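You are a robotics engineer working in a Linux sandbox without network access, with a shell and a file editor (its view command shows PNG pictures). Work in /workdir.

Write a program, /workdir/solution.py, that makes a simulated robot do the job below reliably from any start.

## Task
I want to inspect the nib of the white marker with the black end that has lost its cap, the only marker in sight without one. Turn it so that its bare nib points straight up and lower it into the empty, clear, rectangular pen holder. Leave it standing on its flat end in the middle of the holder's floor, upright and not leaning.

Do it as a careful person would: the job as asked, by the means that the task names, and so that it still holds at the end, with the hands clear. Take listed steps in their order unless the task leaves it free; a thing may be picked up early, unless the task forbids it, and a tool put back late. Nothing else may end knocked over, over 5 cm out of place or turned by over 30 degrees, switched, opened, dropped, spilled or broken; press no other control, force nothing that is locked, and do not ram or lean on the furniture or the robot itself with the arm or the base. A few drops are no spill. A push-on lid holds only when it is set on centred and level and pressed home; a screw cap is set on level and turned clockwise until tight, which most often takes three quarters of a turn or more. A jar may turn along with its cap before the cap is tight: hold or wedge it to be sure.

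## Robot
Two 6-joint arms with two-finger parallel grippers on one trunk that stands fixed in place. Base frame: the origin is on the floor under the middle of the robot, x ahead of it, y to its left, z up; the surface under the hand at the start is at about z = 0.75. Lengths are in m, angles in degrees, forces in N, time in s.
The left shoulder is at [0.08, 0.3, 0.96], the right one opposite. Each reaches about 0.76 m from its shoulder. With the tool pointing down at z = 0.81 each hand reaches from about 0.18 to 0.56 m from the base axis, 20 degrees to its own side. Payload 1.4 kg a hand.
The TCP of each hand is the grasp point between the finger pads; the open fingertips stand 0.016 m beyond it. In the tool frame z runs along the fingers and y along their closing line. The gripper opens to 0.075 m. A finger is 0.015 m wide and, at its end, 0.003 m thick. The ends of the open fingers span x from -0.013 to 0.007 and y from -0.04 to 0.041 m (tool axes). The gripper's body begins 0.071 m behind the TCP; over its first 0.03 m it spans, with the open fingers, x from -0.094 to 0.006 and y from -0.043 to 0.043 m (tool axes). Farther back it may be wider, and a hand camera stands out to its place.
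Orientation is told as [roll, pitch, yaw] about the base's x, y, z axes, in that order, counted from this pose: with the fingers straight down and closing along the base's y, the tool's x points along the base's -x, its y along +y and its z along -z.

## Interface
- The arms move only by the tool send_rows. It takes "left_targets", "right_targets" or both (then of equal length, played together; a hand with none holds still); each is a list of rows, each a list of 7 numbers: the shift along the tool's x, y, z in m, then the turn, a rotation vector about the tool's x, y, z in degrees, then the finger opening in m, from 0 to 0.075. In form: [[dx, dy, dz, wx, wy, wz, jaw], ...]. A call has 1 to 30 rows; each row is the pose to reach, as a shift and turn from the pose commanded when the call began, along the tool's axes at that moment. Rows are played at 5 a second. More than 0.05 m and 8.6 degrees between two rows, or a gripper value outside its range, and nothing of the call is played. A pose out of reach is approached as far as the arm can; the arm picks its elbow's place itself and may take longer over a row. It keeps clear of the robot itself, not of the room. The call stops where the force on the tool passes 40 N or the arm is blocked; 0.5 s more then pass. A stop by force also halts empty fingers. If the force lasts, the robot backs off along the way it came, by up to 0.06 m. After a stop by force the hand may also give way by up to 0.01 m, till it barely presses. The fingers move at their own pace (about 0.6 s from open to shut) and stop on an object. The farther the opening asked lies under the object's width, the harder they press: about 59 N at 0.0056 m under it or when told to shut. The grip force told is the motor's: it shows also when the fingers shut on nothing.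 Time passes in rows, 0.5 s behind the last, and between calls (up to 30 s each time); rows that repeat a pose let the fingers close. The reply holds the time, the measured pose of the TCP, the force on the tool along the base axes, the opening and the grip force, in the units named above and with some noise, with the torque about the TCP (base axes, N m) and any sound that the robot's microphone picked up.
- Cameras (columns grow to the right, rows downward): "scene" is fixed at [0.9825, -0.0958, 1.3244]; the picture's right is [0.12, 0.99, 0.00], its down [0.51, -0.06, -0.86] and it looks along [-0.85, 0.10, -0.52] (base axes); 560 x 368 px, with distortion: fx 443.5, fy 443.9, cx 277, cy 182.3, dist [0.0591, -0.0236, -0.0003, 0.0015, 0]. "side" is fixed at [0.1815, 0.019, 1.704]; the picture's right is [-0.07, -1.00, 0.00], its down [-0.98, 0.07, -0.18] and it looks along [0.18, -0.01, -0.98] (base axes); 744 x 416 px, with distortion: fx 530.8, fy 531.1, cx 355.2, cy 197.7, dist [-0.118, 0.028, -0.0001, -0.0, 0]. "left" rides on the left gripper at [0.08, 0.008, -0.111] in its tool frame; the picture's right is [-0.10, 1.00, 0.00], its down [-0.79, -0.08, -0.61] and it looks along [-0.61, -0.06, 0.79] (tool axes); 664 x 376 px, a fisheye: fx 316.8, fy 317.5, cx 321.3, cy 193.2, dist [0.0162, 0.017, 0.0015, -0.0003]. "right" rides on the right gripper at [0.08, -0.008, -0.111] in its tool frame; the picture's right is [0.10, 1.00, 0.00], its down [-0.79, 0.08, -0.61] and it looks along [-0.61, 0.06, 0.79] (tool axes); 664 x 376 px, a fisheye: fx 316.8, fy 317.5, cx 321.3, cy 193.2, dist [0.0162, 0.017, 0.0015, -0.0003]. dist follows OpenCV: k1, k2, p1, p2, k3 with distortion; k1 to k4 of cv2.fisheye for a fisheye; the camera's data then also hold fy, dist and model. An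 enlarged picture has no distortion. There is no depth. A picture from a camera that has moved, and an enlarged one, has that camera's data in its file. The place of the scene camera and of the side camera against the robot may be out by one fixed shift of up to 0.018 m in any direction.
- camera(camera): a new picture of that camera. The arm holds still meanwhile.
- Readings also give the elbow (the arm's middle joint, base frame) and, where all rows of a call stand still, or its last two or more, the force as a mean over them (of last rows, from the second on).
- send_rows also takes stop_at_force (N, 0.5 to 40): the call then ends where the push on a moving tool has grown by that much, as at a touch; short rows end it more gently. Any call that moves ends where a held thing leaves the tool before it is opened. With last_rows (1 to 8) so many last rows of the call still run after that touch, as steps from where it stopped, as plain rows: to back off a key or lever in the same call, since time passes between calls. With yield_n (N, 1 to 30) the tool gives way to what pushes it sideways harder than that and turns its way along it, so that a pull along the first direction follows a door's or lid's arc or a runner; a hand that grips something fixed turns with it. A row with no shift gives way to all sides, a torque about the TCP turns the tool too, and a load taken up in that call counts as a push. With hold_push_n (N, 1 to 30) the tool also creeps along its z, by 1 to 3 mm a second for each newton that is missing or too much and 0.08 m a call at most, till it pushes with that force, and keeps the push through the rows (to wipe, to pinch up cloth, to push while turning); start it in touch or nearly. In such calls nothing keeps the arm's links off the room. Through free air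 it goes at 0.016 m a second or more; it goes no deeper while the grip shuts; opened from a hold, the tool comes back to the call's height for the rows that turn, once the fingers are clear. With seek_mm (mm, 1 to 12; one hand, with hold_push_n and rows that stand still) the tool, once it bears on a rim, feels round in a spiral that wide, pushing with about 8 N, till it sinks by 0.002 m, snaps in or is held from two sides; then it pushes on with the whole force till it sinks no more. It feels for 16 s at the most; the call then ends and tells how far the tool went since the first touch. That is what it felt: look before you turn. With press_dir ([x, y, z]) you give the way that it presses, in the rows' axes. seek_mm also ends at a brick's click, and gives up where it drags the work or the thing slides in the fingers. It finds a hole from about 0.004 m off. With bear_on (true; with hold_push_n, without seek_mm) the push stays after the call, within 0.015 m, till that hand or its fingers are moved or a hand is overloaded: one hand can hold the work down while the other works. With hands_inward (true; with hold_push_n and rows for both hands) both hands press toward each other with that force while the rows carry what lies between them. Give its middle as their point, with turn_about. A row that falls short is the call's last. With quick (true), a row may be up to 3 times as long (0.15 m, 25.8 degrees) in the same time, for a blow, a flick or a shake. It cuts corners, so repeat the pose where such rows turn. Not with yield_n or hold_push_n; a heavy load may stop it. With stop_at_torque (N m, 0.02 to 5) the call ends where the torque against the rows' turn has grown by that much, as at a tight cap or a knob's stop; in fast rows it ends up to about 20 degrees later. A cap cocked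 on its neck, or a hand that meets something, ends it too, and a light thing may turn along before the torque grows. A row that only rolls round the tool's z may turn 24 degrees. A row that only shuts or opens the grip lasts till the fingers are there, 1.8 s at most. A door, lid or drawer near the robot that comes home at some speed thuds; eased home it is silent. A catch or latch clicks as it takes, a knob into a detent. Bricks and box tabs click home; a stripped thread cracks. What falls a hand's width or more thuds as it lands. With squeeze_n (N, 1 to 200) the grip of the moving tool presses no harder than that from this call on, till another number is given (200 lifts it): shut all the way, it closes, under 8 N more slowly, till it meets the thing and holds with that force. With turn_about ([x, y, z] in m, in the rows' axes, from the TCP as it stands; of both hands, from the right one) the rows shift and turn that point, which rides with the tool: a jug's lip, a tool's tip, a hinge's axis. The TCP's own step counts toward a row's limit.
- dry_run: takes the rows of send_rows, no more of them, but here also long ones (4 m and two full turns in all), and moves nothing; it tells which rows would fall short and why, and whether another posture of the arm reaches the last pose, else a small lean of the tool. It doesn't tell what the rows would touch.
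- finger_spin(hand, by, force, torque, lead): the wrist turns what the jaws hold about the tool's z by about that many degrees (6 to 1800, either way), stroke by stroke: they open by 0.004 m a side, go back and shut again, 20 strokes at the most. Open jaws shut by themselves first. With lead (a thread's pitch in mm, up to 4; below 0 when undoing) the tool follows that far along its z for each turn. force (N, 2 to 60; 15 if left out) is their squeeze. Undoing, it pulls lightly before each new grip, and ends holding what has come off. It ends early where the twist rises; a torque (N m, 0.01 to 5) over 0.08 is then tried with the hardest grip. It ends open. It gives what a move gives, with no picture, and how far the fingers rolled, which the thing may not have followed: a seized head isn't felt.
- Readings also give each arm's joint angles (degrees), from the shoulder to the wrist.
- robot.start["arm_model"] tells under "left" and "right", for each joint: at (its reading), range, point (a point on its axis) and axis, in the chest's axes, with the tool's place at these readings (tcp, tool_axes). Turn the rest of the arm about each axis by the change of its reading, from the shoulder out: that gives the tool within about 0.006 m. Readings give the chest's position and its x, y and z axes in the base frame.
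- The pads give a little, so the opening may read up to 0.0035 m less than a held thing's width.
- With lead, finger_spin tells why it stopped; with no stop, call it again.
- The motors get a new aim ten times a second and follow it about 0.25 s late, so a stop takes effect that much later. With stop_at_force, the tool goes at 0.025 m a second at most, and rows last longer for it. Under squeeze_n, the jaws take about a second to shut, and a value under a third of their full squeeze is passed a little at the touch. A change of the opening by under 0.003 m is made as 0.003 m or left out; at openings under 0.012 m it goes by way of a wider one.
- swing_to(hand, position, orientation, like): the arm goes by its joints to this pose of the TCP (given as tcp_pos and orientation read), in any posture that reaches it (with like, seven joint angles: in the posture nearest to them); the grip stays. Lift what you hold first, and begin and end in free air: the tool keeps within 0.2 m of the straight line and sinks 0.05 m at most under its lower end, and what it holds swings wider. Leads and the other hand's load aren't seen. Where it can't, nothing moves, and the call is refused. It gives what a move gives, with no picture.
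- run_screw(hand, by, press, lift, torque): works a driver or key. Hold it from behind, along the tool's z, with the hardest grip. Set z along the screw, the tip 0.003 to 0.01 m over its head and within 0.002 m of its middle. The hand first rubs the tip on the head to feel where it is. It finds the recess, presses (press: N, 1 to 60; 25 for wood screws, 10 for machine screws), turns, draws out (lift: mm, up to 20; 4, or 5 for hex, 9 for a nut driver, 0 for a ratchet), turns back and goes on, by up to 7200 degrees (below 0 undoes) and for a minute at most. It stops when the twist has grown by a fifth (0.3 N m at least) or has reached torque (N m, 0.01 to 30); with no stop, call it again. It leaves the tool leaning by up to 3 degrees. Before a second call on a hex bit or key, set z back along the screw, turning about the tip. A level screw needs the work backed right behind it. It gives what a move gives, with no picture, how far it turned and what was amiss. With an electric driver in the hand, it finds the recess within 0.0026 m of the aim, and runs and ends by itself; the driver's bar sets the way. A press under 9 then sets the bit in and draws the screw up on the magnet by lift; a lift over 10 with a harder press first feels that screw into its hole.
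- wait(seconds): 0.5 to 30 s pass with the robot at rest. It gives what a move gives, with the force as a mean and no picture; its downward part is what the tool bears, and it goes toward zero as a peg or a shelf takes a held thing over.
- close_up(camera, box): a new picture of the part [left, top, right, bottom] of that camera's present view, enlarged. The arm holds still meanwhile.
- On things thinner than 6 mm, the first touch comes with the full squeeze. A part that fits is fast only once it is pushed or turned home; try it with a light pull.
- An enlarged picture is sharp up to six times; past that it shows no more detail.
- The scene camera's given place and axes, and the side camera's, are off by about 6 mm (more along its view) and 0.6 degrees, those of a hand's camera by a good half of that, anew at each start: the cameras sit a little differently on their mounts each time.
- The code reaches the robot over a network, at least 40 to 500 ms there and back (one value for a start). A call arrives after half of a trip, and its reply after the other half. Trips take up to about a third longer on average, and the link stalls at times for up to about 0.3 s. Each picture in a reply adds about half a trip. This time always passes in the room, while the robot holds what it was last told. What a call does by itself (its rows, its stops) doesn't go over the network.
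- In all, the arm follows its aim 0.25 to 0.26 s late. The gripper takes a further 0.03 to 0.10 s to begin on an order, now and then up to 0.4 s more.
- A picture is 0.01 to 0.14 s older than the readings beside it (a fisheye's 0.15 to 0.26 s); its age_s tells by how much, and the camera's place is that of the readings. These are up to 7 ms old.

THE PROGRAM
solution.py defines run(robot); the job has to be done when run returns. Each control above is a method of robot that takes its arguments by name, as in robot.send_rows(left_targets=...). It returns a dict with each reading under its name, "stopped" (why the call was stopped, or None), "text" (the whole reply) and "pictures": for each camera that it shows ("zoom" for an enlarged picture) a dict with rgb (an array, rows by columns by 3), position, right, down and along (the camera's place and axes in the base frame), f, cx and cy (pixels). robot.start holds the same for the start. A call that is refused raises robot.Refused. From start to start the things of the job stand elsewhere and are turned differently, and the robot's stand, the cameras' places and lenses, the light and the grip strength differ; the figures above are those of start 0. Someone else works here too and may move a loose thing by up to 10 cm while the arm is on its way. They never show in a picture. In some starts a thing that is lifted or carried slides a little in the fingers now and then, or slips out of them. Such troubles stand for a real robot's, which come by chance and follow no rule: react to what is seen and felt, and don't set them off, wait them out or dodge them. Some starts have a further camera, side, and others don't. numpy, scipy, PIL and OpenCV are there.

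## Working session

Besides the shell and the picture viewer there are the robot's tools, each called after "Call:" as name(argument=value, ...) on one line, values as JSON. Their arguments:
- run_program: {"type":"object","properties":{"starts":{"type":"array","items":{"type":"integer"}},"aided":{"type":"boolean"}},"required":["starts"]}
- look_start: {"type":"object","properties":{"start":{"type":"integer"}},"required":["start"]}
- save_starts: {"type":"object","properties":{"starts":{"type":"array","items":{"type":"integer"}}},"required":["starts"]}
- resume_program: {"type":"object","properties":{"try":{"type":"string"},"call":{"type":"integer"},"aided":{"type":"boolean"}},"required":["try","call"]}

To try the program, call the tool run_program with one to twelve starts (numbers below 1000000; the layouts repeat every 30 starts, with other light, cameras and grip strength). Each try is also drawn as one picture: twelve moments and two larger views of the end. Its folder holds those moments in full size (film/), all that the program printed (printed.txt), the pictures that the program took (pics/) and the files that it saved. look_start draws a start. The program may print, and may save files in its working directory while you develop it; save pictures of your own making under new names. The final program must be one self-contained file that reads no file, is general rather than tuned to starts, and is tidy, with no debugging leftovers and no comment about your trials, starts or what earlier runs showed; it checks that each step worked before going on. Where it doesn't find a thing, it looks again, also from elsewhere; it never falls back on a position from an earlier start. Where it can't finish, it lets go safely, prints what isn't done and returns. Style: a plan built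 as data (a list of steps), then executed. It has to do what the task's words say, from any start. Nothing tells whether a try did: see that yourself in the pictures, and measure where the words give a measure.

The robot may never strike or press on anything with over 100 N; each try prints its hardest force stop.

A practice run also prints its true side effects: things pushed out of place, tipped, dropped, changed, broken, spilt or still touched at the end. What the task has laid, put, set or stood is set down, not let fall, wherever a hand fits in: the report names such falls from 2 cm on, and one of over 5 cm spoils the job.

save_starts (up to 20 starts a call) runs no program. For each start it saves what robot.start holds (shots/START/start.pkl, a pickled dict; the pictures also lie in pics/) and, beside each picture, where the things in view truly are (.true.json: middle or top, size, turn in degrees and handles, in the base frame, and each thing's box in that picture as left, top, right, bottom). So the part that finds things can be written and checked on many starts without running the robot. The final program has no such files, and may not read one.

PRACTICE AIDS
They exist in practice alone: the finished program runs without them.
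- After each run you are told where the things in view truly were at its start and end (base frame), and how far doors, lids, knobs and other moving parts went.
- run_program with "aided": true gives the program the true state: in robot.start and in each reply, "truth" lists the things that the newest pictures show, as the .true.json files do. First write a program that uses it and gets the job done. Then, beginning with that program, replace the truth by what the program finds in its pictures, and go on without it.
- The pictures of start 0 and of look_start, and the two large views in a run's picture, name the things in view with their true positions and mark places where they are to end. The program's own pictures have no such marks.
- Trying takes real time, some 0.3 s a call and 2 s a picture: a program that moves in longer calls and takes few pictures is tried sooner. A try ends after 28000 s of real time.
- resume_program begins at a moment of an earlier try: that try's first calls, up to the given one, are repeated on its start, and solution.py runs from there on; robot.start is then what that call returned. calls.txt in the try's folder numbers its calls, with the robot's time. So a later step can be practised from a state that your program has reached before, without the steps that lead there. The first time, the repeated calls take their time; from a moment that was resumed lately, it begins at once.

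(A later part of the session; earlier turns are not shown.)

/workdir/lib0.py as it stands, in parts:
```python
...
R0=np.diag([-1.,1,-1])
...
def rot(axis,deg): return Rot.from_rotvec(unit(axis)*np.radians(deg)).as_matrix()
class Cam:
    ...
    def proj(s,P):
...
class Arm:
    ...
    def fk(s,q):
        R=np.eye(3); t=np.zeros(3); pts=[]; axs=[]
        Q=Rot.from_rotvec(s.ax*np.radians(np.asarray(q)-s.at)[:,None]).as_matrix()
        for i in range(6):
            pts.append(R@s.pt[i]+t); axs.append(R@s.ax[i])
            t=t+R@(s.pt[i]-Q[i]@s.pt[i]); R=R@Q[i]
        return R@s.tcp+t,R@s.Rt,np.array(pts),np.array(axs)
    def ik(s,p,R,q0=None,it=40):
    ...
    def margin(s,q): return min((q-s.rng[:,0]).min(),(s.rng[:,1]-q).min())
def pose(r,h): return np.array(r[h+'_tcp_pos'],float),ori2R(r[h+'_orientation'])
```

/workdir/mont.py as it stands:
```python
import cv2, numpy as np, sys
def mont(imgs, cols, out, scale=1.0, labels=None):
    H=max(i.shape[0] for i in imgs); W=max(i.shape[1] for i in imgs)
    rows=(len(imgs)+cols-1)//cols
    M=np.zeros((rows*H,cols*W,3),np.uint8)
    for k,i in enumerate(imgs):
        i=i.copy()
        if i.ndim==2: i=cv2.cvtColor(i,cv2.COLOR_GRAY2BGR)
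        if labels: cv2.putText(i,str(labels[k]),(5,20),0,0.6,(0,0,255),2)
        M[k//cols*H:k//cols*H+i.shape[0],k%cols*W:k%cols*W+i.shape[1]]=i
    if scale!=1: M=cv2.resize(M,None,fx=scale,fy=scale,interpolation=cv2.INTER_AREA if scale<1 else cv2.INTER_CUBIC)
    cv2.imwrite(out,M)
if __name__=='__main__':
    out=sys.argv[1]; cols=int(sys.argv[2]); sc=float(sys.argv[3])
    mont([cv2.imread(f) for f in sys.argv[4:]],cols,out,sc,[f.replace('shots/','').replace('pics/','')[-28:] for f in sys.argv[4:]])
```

View /workdir/view/a.png

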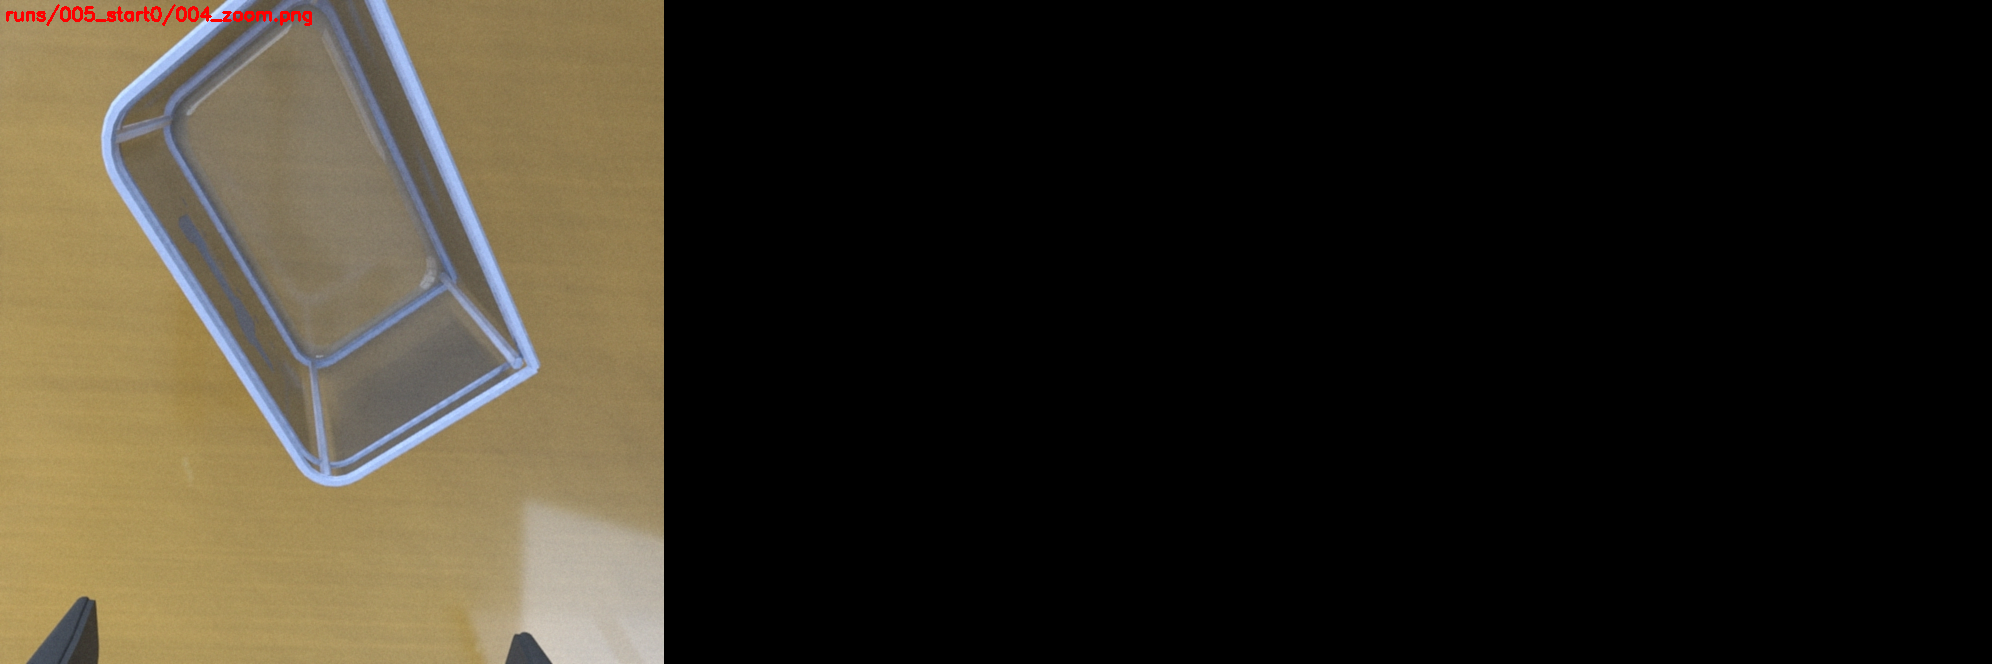

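```bash
cd /workdir; cat > ex2.py <<'E'
LOG=[]
def run(robot):
    st=robot.start
    cmd={h:pose(st,h) for h in('left','right')}
    arm={h:Arm(st,h) for h in cmd}; Q={h:arm[h].at for h in cmd}
    def keep(tag,x): LOG.append((tag,x)); return x
    def movej(h,q,jaw=0.075):
        n=int(abs(np.array(q)-Q[h]).max()/4)+2
        path=[arm[h].fk(Q[h]+(np.array(q)-Q[h])*k/n)[:2] for k in range(1,n+1)]; path.append(path[-1])
        for i in range(0,len(path),30):
            p0,Rc=cmd[h]
            x=robot.send_rows(**{h+'_targets':[[*(Rc.T@(p-p0)),*Rot.from_matrix(Rc.T@R).as_rotvec(degrees=True),jaw] for p,R in path[i:i+30]]})
            cmd[h]=path[i:i+30][-1]
        Q[h]=np.array(q,float); print(np.round(cmd[h][0],4),x[h+'_tcp_pos'],x[h+'_orientation'],x[h+'_joint angles'],x['stopped']); return keep('move',x)
    def zoom(c,P,half,pic=None):
        pic=pic or keep(c,robot.camera(camera=c))['pictures'][c]
        u=Cam(pic).proj(P); x=keep('zoom',robot.close_up(camera=c,box=[max(0,int(u[0]-half)),max(0,int(u[1]-half)),min(pic['rgb'].shape[1],int(u[0]+half)),min(pic['rgb'].shape[0],int(u[1]+half))]))
    for q in ([30,30,100,-10,90,90],[30,30,100,-10,90,0],[30,30,100,-10,90,-90]):
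        movej('left',q,0.017)
        P,R=cmd['left']; print(R)
        zoom('side',P-0.07*R[:,2],75,st['pictures']['side'])
        zoom('side',P-0.03*R[:,2]-0.02*R[:,0],40,st['pictures']['side'])
    pickle.dump(LOG,open('log.pkl','wb'))
E
cat lib0.py ex2.py > solution.py; python3 -c "
from lib0 import *
st=pickle.load(open('shots/0/start.pkl','rb'));a=Arm(st,'left')
for q in ([30,30,100,-10,90,90],[30,30,100,-10,90,0]): print(a.fk(q)[:2])"
```

```text
(array([ 0.5456708 , -0.03144619,  0.95712048]), array([[-4.99995404e-01, -4.32945542e-01,  7.50041835e-01],
       [-8.66028056e-01,  2.49916181e-01, -4.33055779e-01],
       [ 4.19779152e-05, -8.66083172e-01, -4.99899928e-01]]))
(array([0.54860585, 0.01765952, 0.91898466]), array([[-4.32945710e-01,  4.99997560e-01,  7.50040300e-01],
       [ 2.49916278e-01,  8.66026812e-01, -4.33058213e-01],
       [-8.66083059e-01, -4.34150578e-05, -4.99900122e-01]]))
```

```bash
cd /workdir; sed -i 's/\[30,30,100,-10,/[30,30,115,-72,/g' ex2.py; cat lib0.py ex2.py > solution.py
```

```text
(no output)
```

Call:
run_program(starts=[0], aided=true)

```text
start 0: the program ran to its end; ended at 20 s after 10 calls; force stops 0; side effects: none; picture: runs/006_start0/film.png
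truly, at the start (base frame, m): black dry-wipe marker middle [0.457, 0.087, 0.758], turned -167.0 degrees; pen holder middle [0.388, -0.131, 0.801], turned -145.0 degrees; scale tare key middle [0.673, 0.335, 0.766], slid to -0.0 (shut 0.0, open 0.002); charging pad middle [0.65, -0.485, 0.754], turned -90.0 degrees; scale power key middle [0.688, 0.446, 0.766], slid to -0.0 (shut 0.0, open 0.002); desk scale middle [0.756, 0.38, 0.759], turned -98.0 degrees; exercise book's left page middle [0.739, 0.099, 0.754], its own corners [[0.627, 0.154, 0.753], [0.644, 0.017, 0.752], [0.852, 0.044, 0.752], [0.835, 0.18, 0.756]], 100% lying open; exercise book cover middle [0.74, 0.097, 0.752], turned to 0.0 degrees (shut 180.0, open 0.0); charging pad lead middle [0.751, -0.528, 0.752]
truly, at the end (base frame, m): black dry-wipe marker middle [0.457, 0.087, 0.758], turned -167.0 degrees; pen holder middle [0.388, -0.131, 0.801], turned -145.0 degrees; charging pad middle [0.65, -0.485, 0.754], turned -90.0 degrees; exercise book's left page middle [0.739, 0.099, 0.754], its own corners [[0.627, 0.154, 0.753], [0.644, 0.017, 0.752], [0.852, 0.044, 0.752], [0.835, 0.18, 0.756]], 100% lying open; exercise book cover middle [0.74, 0.097, 0.752], turned to 0.0 degrees (shut 180.0, open 0.0); exercise book's right page middle [0.757, -0.04, 0.754], its own corners [[0.644, 0.016, 0.752], [0.661, -0.121, 0.754], [0.87, -0.095, 0.753], [0.852, 0.042, 0.752]], 100% lying open; exercise book middle [0.757, -0.041, 0.752], turned -83.0 degrees; scale tare key middle [0.673, 0.335, 0.766], slid to -0.0 (shut 0.0, open 0.002); red permanent marker cap middle [0.878, -0.059, 0.759], turned -76.0 degrees; charging pad lead middle [0.751, -0.528, 0.752]
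truly, parts that move: scale tare key slides from 0 (shut) to 2 (open) mm: -0 at the start, -0 to -0 on the way, -0 at the end; scale power key slides from 0 (shut) to 2 (open) mm: -0 at the start, -0 to -0 on the way, -0 at the end; exercise book cover turns from 180 (shut) to 0 (open) degrees: 0 at the start, 0 to 0 on the way, 0 at the end
[ 0.5327 -0.024   1.0928] [0.5341, -0.0231, 1.1008] [-107.6, -0.3, 60.3] [29.9, 29.4, 0.0, 114.3, -71.3, 90.1, 89.7] None
[[-5.00040897e-01  2.53252412e-01  8.28143899e-01]
 [-8.66001787e-01 -1.46318355e-01 -4.78154624e-01]
 [ 7.88411264e-05 -9.56270963e-01  2.92482203e-01]]
[0.5659 0.0077 1.0507] [0.5661, 0.0083, 1.0553] [-179.4, -72.6, 149.2] [29.9, 29.5, 0.0, 114.8, -71.7, 89.8, 0.3] None
[[ 2.53252226e-01  5.00043278e-01  8.28142518e-01]
 [-1.46318247e-01  8.66000412e-01 -4.78157146e-01]
 [-9.56271029e-01 -7.80002844e-05  2.92481988e-01]]
[0.5768 0.0522 1.0928] [0.5762, 0.0521, 1.0967] [107.4, -0.3, -120.1] [30.1, 29.6, 0.0, 114.8, -71.8, 90.1, -89.7] None
[[ 5.00043092e-01 -2.53249845e-01  8.28143359e-01]
 [ 8.66000520e-01  1.46316873e-01 -4.78157372e-01]
 [-7.80660912e-05  9.56271870e-01  2.92479239e-01]]
```

```bash
cd /workdir; d=$(ls -d runs/* | tail -1); ls $d/pics; python3 mont.py view/a.png 2 1 $d/pics/*_zoom.png
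```

```text
000_left.json
000_left.png
000_right.json
000_right.png
000_scene.json
000_scene.png
000_side.json
000_side.png
004_zoom.json
004_zoom.png
005_zoom.json
005_zoom.png
008_zoom.json
008_zoom.png
009_zoom.json
009_zoom.png
012_zoom.json
012_zoom.png
013_zoom.json
013_zoom.png
```

View /workdir/view/a.png

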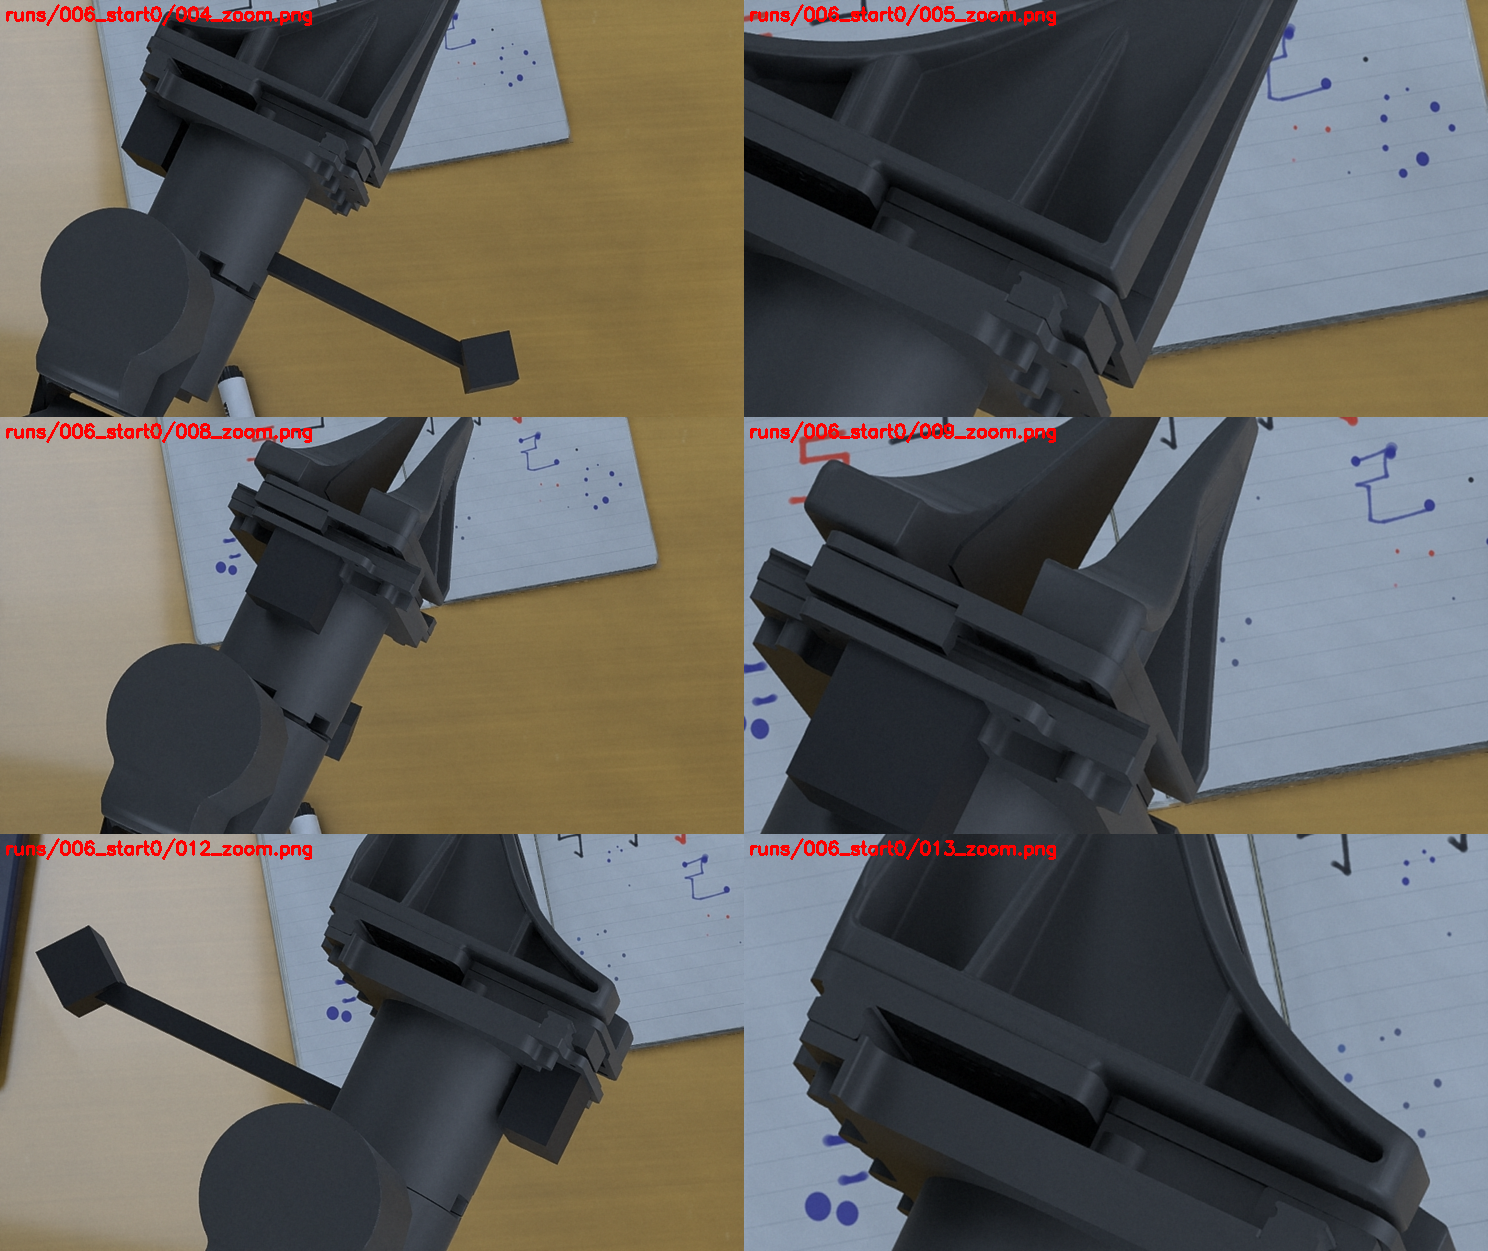

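```bash
cd /workdir; python3 -c "
from lib0 import *
st=pickle.load(open('shots/0/start.pkl','rb'));a=Arm(st,'left')
for q in ([45,0,145,-68,90,90],[45,-5,150,-68,90,90]): print(a.fk(q)[:2])"; sed -i 's/\[30,30,115,-72,/[45,0,145,-68,/g' ex2.py; sed -i 's/zoom(.side.,P-0.07\*R\[:,2\],75,/zoom("side",P-0.05*R[:,2],85,/; s/zoom(.side.,P-0.03\*R\[:,2\]-0.02\*R\[:,0\],40/zoom("side",P-0.02*R[:,2]-0.01*R[:,0],45/' ex2.py; cat lib0.py ex2.py > solution.py
```

```text
(array([ 0.34254776, -0.0450577 ,  1.11196087]), array([[-7.07136312e-01,  1.59083966e-01,  6.88948858e-01],
       [-7.07077245e-01, -1.59204083e-01, -6.88981734e-01],
       [ 7.75243909e-05, -9.74344062e-01,  2.25063640e-01]]))
(array([ 0.32627953, -0.02878742,  1.11095369]), array([[-7.07136312e-01,  1.59083966e-01,  6.88948858e-01],
       [-7.07077245e-01, -1.59204083e-01, -6.88981734e-01],
       [ 7.75243909e-05, -9.74344062e-01,  2.25063640e-01]]))
```

Call:
run_program(starts=[0], aided=true)

```text
start 0: the program ran to its end; ended at 20 s after 10 calls; force stops 0; side effects: none; picture: runs/007_start0/film.png
truly, at the start (base frame, m): black dry-wipe marker middle [0.457, 0.087, 0.758], turned -167.0 degrees; pen holder middle [0.388, -0.131, 0.801], turned -145.0 degrees; scale tare key middle [0.673, 0.335, 0.766], slid to -0.0 (shut 0.0, open 0.002); charging pad middle [0.65, -0.485, 0.754], turned -90.0 degrees; scale power key middle [0.688, 0.446, 0.766], slid to -0.0 (shut 0.0, open 0.002); desk scale middle [0.756, 0.38, 0.759], turned -98.0 degrees; exercise book's left page middle [0.739, 0.099, 0.754], its own corners [[0.627, 0.154, 0.753], [0.644, 0.017, 0.752], [0.852, 0.044, 0.752], [0.835, 0.18, 0.756]], 100% lying open; exercise book cover middle [0.74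, 0.097, 0.752], turned to 0.0 degrees (shut 180.0, open 0.0); charging pad lead middle [0.751, -0.528, 0.752]
truly, at the end (base frame, m): black dry-wipe marker middle [0.457, 0.087, 0.758], turned -167.0 degrees; pen holder middle [0.388, -0.131, 0.801], turned -145.0 degrees; charging pad middle [0.65, -0.485, 0.754], turned -90.0 degrees; charging pad lead middle [0.751, -0.528, 0.752]
truly, parts that move: scale tare key slides from 0 (shut) to 2 (open) mm: -0 at the start, -0 to -0 on the way, -0 at the end; scale power key slides from 0 (shut) to 2 (open) mm: -0 at the start, -0 to -0 on the way, -0 at the end; exercise book cover turns from 180 (shut) to 0 (open) degrees: 0 at the start, 0 to 0 on the way, 0 at the end; right desk drawer slides from 0 (shut) to 320 (open) mm: 0 at the start, 0 to 0 on the way, 0 at the end
[ 0.3425 -0.0451  1.112 ] [0.3459, -0.0461, 1.1116] [-102.6, -0.2, 45.3] [44.9, 0.3, 0.0, 144.3, -67.2, 90.2, 89.7] None
[[-7.07136312e-01  1.59083966e-01  6.88948858e-01]
 [-7.07077245e-01 -1.59204083e-01 -6.88981734e-01]
 [ 7.75243909e-05 -9.74344062e-01  2.25063640e-01]]
[ 0.3807 -0.021   1.0691] [0.3817, -0.0215, 1.0696] [-177.8, -77.0, 132.9] [45.0, 0.1, 0.0, 144.7, -67.9, 90.1, 0.5] None
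[[ 1.59083811e-01  7.07138292e-01  6.88946861e-01]
 [-1.59203928e-01  7.07075265e-01 -6.88983802e-01]
 [-9.74344113e-01 -7.68773676e-05  2.25063421e-01]]
[0.4048 0.0172 1.1119] [0.4046, 0.0173, 1.1126] [103.2, -0.3, -135.0] [45.1, 0.0, 0.0, 144.9, -68.0, 90.1, -89.7] None
[[ 7.07138137e-01 -1.59081830e-01  6.88947477e-01]
 [ 7.07075420e-01  1.59201947e-01 -6.88984101e-01]
 [-7.69280061e-05  9.74344760e-01  2.25060620e-01]]
```

```bash
cd /workdir; d=$(ls -d runs/* | tail -1); cat > rect.py <<E
from lib0 import *
from mont import mont
L=pickle.load(open('$d/log.pkl','rb'))
out=[]
for i,(tag,x) in enumerate(L):
    if tag!='zoom': continue
    p,R=pose(x if 'left_tcp_pos' in x else mv,'left') if False else pose([y for t,y in L[:i] if t=='move'][-1],'left')
    c=Cam(x['pictures']['zoom'])
    k=len(out)//2
    s=4000
    a,b=np.meshgrid(np.arange(560)/s-0.11,0.03-np.arange(480)/s)
    if k==1: P=p+R[:,1]*(a+0.04)[...,None]+R[:,2]*b[...,None]
    else: P=p+R[:,0]*a[...,None]+R[:,2]*b[...,None]+R[:,1]*0.01*np.sign(R[2,1])
    u=c.proj(P).astype(np.float32)
    im=cv2.remap(c.rgb[...,::-1].copy(),u[...,0],u[...,1],cv2.INTER_LINEAR)
    im=(255*(im/255.)**0.6).astype(np.uint8)
    for g in range(0,560,40): cv2.line(im,(g,0),(g,480),(0,0,255) if g==440 else (0,160,0),1)
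    for g in range(0,480,40): cv2.line(im,(0,g),(560,g),(0,0,255) if g==120 else (0,160,0),1)
    out.append(im)
mont([out[0],out[3],out[4]],3,'view/a.png')
E
python3 rect.py
```

```text
(no output)
```

View /workdir/view/a.png

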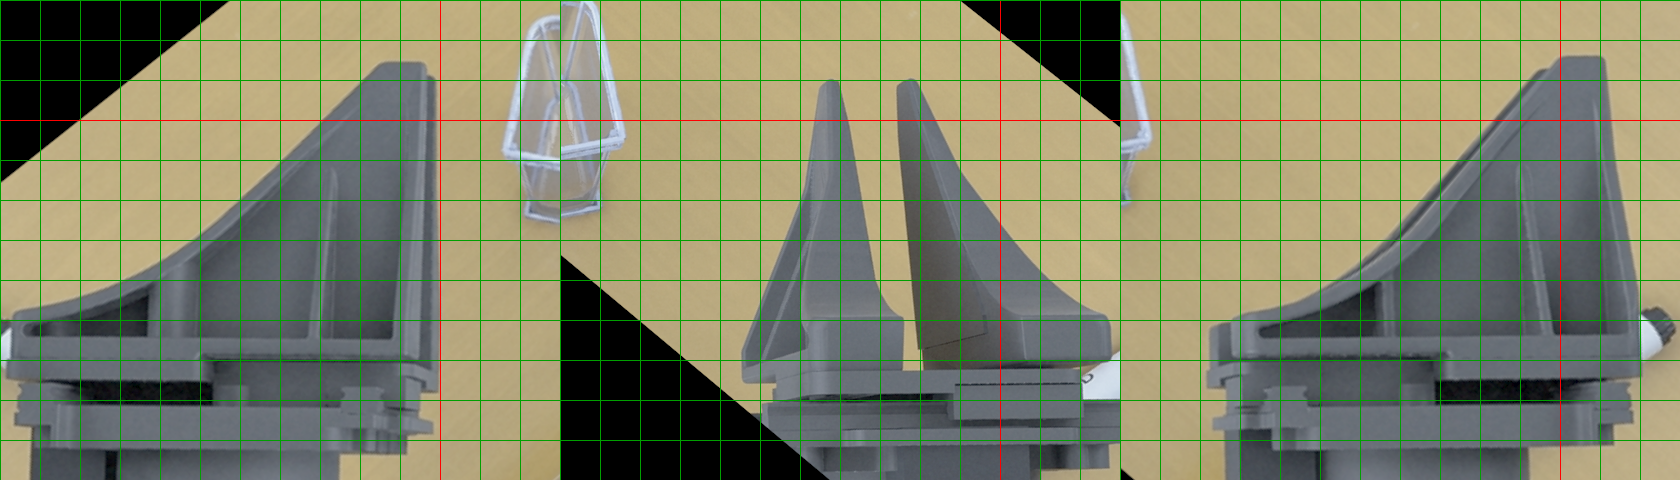

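```bash
cd /workdir
cat > ex3.py <<'E'
LOG=[]
def run(robot):
    st=robot.start
    cmd={h:pose(st,h) for h in('left','right')}
    arm={h:Arm(st,h) for h in cmd}; Q={h:arm[h].at for h in cmd}
    T={t['name']:t for t in st['truth']}
    M=np.array(T['black dry-wipe marker']['centre']); H=np.array(T['pen holder']['centre'])
    def keep(tag,x): LOG.append((tag,x,{h:Q[h].copy() for h in Q})); return x
    def movej(h,q,jaw=0.075,step=4,tag='move'):
        n=int(abs(np.array(q)-Q[h]).max()/step)+2
        path=[arm[h].fk(Q[h]+(np.array(q)-Q[h])*k/n)[:2] for k in range(1,n+1)]; path.append(path[-1])
        for i in range(0,len(path),30):
            p0,Rc=cmd[h]
            x=robot.send_rows(**{h+'_targets':[[*(Rc.T@(p-p0)),*Rot.from_matrix(Rc.T@R).as_rotvec(degrees=True),jaw] for p,R in path[i:i+30]]})
            cmd[h]=path[i:i+30][-1]
        Q[h]=np.array(q,float); return keep(tag,x)
    def move(h,p,R,**k):
        q,e=arm[h].ik(np.array(p),R,Q[h])
        if e>1e-3 or arm[h].margin(q)<5: print('unreach',p,e,q); return None
        return movej(h,q,**k)
    def zoom(c,P,half):
        pic=keep(c,robot.camera(camera=c))['pictures'][c]
        u=Cam(pic).proj(P); x=keep('zoom',robot.close_up(camera=c,box=[max(0,int(u[0]-half)),max(0,int(u[1]-half)),min(pic['rgb'].shape[1],int(u[0]+half)),min(pic['rgb'].shape[0],int(u[1]+half))]))
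    def aim(h,az,tilt,dist,el,tg=H):
        R=rot([0,0,1],az)@rot([0,1,0],-tilt)@R0
        d=rot([0,0,1],az)@np.array([np.cos(np.radians(el)),0,-np.sin(np.radians(el))])
        return move(h,tg-dist*d-R@np.array([0.08,0,-0.111]),R)
    rad=lambda h,P: np.degrees(np.arctan2(P[1]-(0.3 if h=='left' else -0.3),P[0]-0.06))
    movej('right',[0,15,90,50,90,0]); 
    for daz,tilt,dist,el in ((0,25,0.25,42),(-40,25,0.25,42),(40,25,0.25,42),(0,10,0.27,62)):
        if aim('right',rad('right',H)+daz,tilt,dist,el): zoom('right',H,105)
    az=rad('right',H); R=rot([0,0,1],az)@rot([0,1,0],-30)@R0; P=H+[0,0,0.13]
    move('right',P,R)
    rng=np.random.default_rng(0)
    for k in range(24):
        s=[0.3,0.6,1.5][k%3]
        movej('right',Q['right']+rng.normal(size=6)*s*np.array([.5,1,1,1,1,1]),tag='small')
    movej('right',[0,15,90,50,90,0]); 
    movej('left',[0,15,90,50,90,0]); 
    for daz,tilt,dist,el in ((0,25,0.25,42),(-35,30,0.27,40)):
        if aim('left',rad('left',H)+daz,tilt,dist,el): zoom('left',H,105)
    for az in (13,-77):
        if aim('left',az,0,0.19,70,M): zoom('left',M,125)
    pickle.dump(LOG,open('log.pkl','wb'))
E
cat lib0.py ex3.py > solution.py
```

```text
(no output)
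```

Call:
run_program(starts=[3,5,7], aided=true)

```text
start 3: the program ran to its end; ended at 73 s after 46 calls; force stops 0; side effects: none; picture: runs/008_start3/film.png
truly, at the start (base frame, m): black dry-wipe marker middle [0.407, 0.087, 0.758], turned -167.0 degrees; pen holder middle [0.473, -0.201, 0.801], turned -3.0 degrees; scale tare key middle [0.623, 0.335, 0.766], slid to -0.0 (shut 0.0, open 0.002); scale power key middle [0.638, 0.446, 0.766], slid to -0.0 (shut 0.0, open 0.002); charging pad middle [0.6, -0.485, 0.754], turned -90.0 degrees; desk scale middle [0.706, 0.38, 0.759], turned -98.0 degrees; exercise book's left page middle [0.689, 0.099, 0.754], its own corners [[0.577, 0.154, 0.753], [0.594, 0.017, 0.752], [0.802, 0.044, 0.752], [0.785, 0.18, 0.756]], 100% lying open; exercise book cover middle [0.69, 0.097, 0.752], turned to 0.0 degrees (shut 180.0, open 0.0); charging pad lead middle [0.701, -0.528, 0.752]; exercise book's right page middle [0.707, -0.04, 0.754], its own corners [[0.594, 0.016, 0.752], [0.611, -0.121, 0.754], [0.82, -0.095, 0.753], [0.802, 0.042, 0.752]], 100% lying open; exercise book middle [0.707, -0.041, 0.752], turned -83.0 degrees; game controller middle [0.812, -0.237, 0.768], turned -90.0 degrees
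truly, at the end (base frame, m): black dry-wipe marker middle [0.407, 0.087, 0.758], turned -167.0 degrees; pen holder middle [0.473, -0.201, 0.801], turned -3.0 degrees; exercise book's left page middle [0.689, 0.099, 0.754], its own corners [[0.577, 0.154, 0.753], [0.594, 0.017, 0.752], [0.802, 0.044, 0.752], [0.785, 0.18, 0.756]], 100% lying open; exercise book cover middle [0.69, 0.097, 0.752], turned to 0.0 degrees (shut 180.0, open 0.0); charging pad middle [0.6, -0.485, 0.754], turned -90.0 degrees; exercise book middle [0.707, -0.041, 0.752], turned -83.0 degrees; exercise book's right page middle [0.707, -0.04, 0.754], its own corners [[0.594, 0.016, 0.752], [0.611, -0.121, 0.754], [0.82, -0.095, 0.753], [0.802, 0.042, 0.752]], 100% lying open; scale tare key middle [0.623, 0.335, 0.766], slid to -0.0 (shut 0.0, open 0.002); charging pad lead middle [0.701, -0.528, 0.752]; game controller middle [0.812, -0.237, 0.768], turned -90.0 degrees; desk scale middle [0.706, 0.38, 0.759], turned -98.0 degrees; scale power key middle [0.638, 0.446, 0.766], slid to -0.0 (shut 0.0, open 0.002); thumb stick middle [0.856, -0.224, 0.793], turned to 0.0 degrees (shut 0.0, open 20.0); red permanent marker cap middle [0.828, -0.059, 0.759], turned -76.0 degrees
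truly, parts that move: scale tare key slides from 0 (shut) to 2 (open) mm: -0 at the start, -0 to -0 on the way, -0 at the end; scale power key slides from 0 (shut) to 2 (open) mm: -0 at the start, -0 to -0 on the way, -0 at the end; exercise book cover turns from 180 (shut) to 0 (open) degrees: 0 at the start, 0 to 0 on the way, 0 at the end; thumb stick turns from 0 (shut) to 20 (open) degrees: 0 at the start, 0 to 0 on the way, 0 at the end
unreach [ 0.43078243 -0.14978691  0.90149195] 0.014249295384280604 [5.04989780e+01 6.21197516e+01 3.07655213e+01 6.08697593e+01
 9.00033911e+01 8.60737557e-03]
unreach [ 0.46656171 -0.11920302  0.91842383] 0.019016166262771316 [ 42.89267299  62.47467652  27.          66.34528369  70.25604648
 -38.27043144]

start 5: the program ran to its end; ended at 71 s after 49 calls; force stops 0; side effects: none; picture: runs/008_start5/film.png
truly, at the start (base frame, m): black dry-wipe marker middle [0.457, 0.037, 0.758], turned -167.0 degrees; pen holder middle [0.494, -0.139, 0.801], turned -25.0 degrees; right desk drawer middle [0.529, -0.22, 0.652], slid to 0.0 (shut 0.0, open 0.32); scale tare key middle [0.673, 0.285, 0.766], slid to -0.0 (shut 0.0, open 0.002); scale power key middle [0.688, 0.396, 0.766], slid to -0.0 (shut 0.0, open 0.002); left desk drawer middle [0.529, 0.5, 0.652], slid to 0.0 (shut 0.0, open 0.32); charging pad middle [0.65, -0.535, 0.754], turned -90.0 degrees; desk scale middle [0.756, 0.33, 0.759], turned -98.0 degrees; exercise book's right page middle [0.757, -0.09, 0.754], its own corners [[0.644, -0.034, 0.752], [0.661, -0.171, 0.754], [0.87, -0.145, 0.753], [0.852, -0.008, 0.752]], 100% lying open; exercise book middle [0.757, -0.091, 0.752], turned -83.0 degrees; exercise book's left page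 middle [0.739, 0.049, 0.754], its own corners [[0.627, 0.104, 0.753], [0.644, -0.033, 0.752], [0.852, -0.006, 0.752], [0.835, 0.13, 0.756]], 100% lying open; exercise book cover middle [0.74, 0.047, 0.752], turned to 0.0 degrees (shut 180.0, open 0.0)
truly, at the end (base frame, m): black dry-wipe marker middle [0.457, 0.037, 0.758], turned -167.0 degrees; pen holder middle [0.495, -0.145, 0.801], turned -29.0 degrees; exercise book's left page middle [0.739, 0.049, 0.754], its own corners [[0.627, 0.104, 0.753], [0.644, -0.033, 0.752], [0.852, -0.006, 0.752], [0.835, 0.13, 0.756]], 100% lying open; exercise book cover middle [0.74, 0.047, 0.752], turned to 0.0 degrees (shut 180.0, open 0.0); right desk drawer middle [0.529, -0.22, 0.652], slid to 0.0 (shut 0.0, open 0.32); scale tare key middle [0.673, 0.285, 0.766], slid to -0.0 (shut 0.0, open 0.002); exercise book middle [0.757, -0.091, 0.752], turned -83.0 degrees; exercise book's right page middle [0.757, -0.09, 0.754], its own corners [[0.644, -0.034, 0.752], [0.661, -0.171, 0.754], [0.87, -0.145, 0.753], [0.852, -0.008, 0.752]], 100% lying open; charging pad middle [0.65, -0.535, 0.754], turned -90.0 degrees; desk scale middle [0.756, 0.33, 0.759], turned -98.0 degrees; scale power key middle [0.688, 0.396, 0.766], slid to -0.0 (shut 0.0, open 0.002); red permanent marker cap middle [0.878, -0.109, 0.759], turned -76.0 degrees
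truly, parts that move: right desk drawer slides from 0 (shut) to 320 (open) mm: 0 at the start, 0 to 0 on the way, 0 at the end; scale tare key slides from 0 (shut) to 2 (open) mm: -0 at the start, -0 to -0 on the way, -0 at the end; scale power key slides from 0 (shut) to 2 (open) mm: -0 at the start, -0 to -0 on the way, -0 at the end; left desk drawer slides from 0 (shut) to 320 (open) mm: 0 at the start, 0 to 0 on the way, 0 at the end; exercise book cover turns from 180 (shut) to 0 (open) degrees: 0 at the start, 0 to 0 on the way, 0 at the end; controller back button slides from 0 (shut) to 2 (open) mm: -0 at the start, -0 to -0 on the way, -0 at the end; thumb stick turns from 0 (shut) to 20 (open) degrees: 0 at the start, 0 to 0 on the way, 0 at the end
unreach [0.4603779  0.02236869 0.8255416 ] 0.033300830495384535 [ 38.01576953  84.64973149   2.          88.          89.99529353
 -38.97027789]

start 7: the program ran to its end; ended at 60 s after 46 calls; force stops 0; side effects: none; picture: runs/008_start7/film.png
truly, at the start (base frame, m): black dry-wipe marker middle [0.507, 0.087, 0.758], turned -167.0 degrees; pen holder middle [0.477, -0.129, 0.801], turned -120.0 degrees; right desk drawer middle [0.579, -0.17, 0.652], slid to 0.0 (shut 0.0, open 0.32); scale tare key middle [0.723, 0.335, 0.766], slid to -0.0 (shut 0.0, open 0.002); charging pad middle [0.7, -0.485, 0.754], turned -90.0 degrees; left desk drawer middle [0.579, 0.55, 0.652], slid to 0.0 (shut 0.0, open 0.32); scale power key middle [0.738, 0.446, 0.766], slid to -0.0 (shut 0.0, open 0.002); desk scale middle [0.806, 0.38, 0.759], turned -98.0 degrees
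truly, at the end (base frame, m): black dry-wipe marker middle [0.507, 0.087, 0.758], turned -167.0 degrees; pen holder middle [0.477, -0.129, 0.801], turned -120.0 degrees; charging pad middle [0.7, -0.485, 0.754], turned -90.0 degrees; exercise book's right page middle [0.807, -0.04, 0.754], its own corners [[0.694, 0.016, 0.752], [0.711, -0.121, 0.754], [0.92, -0.095, 0.753], [0.902, 0.042, 0.752]], 100% lying open; exercise book middle [0.807, -0.041, 0.752], turned -83.0 degrees; exercise book's left page middle [0.789, 0.099, 0.754], its own corners [[0.677, 0.154, 0.753], [0.694, 0.017, 0.752], [0.902, 0.044, 0.752], [0.885, 0.18, 0.756]], 100% lying open; exercise book cover middle [0.79, 0.097, 0.752], turned to 0.0 degrees (shut 180.0, open 0.0)
truly, parts that move: right desk drawer slides from 0 (shut) to 320 (open) mm: 0 at the start, 0 to 0 on the way, 0 at the end; scale tare key slides from 0 (shut) to 2 (open) mm: -0 at the start, -0 to -0 on the way, -0 at the end; left desk drawer slides from 0 (shut) to 320 (open) mm: 0 at the start, 0 to 0 on the way, 0 at the end; scale power key slides from 0 (shut) to 2 (open) mm: -0 at the start, -0 to -0 on the way, -0 at the end; exercise book cover turns from 180 (shut) to 0 (open) degrees: 0 at the start, 0 to 0 on the way, 0 at the end
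unreach [0.52163131 0.0903779  0.8255416 ] 0.014974599420421543 [21.60589892 84.15178037  2.         88.         89.98883484 34.68889389]
unreach [0.5103779  0.07236869 0.8255416 ] 0.01318404379346907 [ 30.46934118  74.40199842  21.57192525  83.25049214  90.02463912
 -46.64309932]
```

```bash
cd /workdir; ls runs; python3 mont.py view/a.png 6 0.5 runs/*_start[357]/pics/*_zoom.png
```

```text
003_start0
004_start0
005_start0
006_start0
007_start0
008_start3
008_start5
008_start7
```

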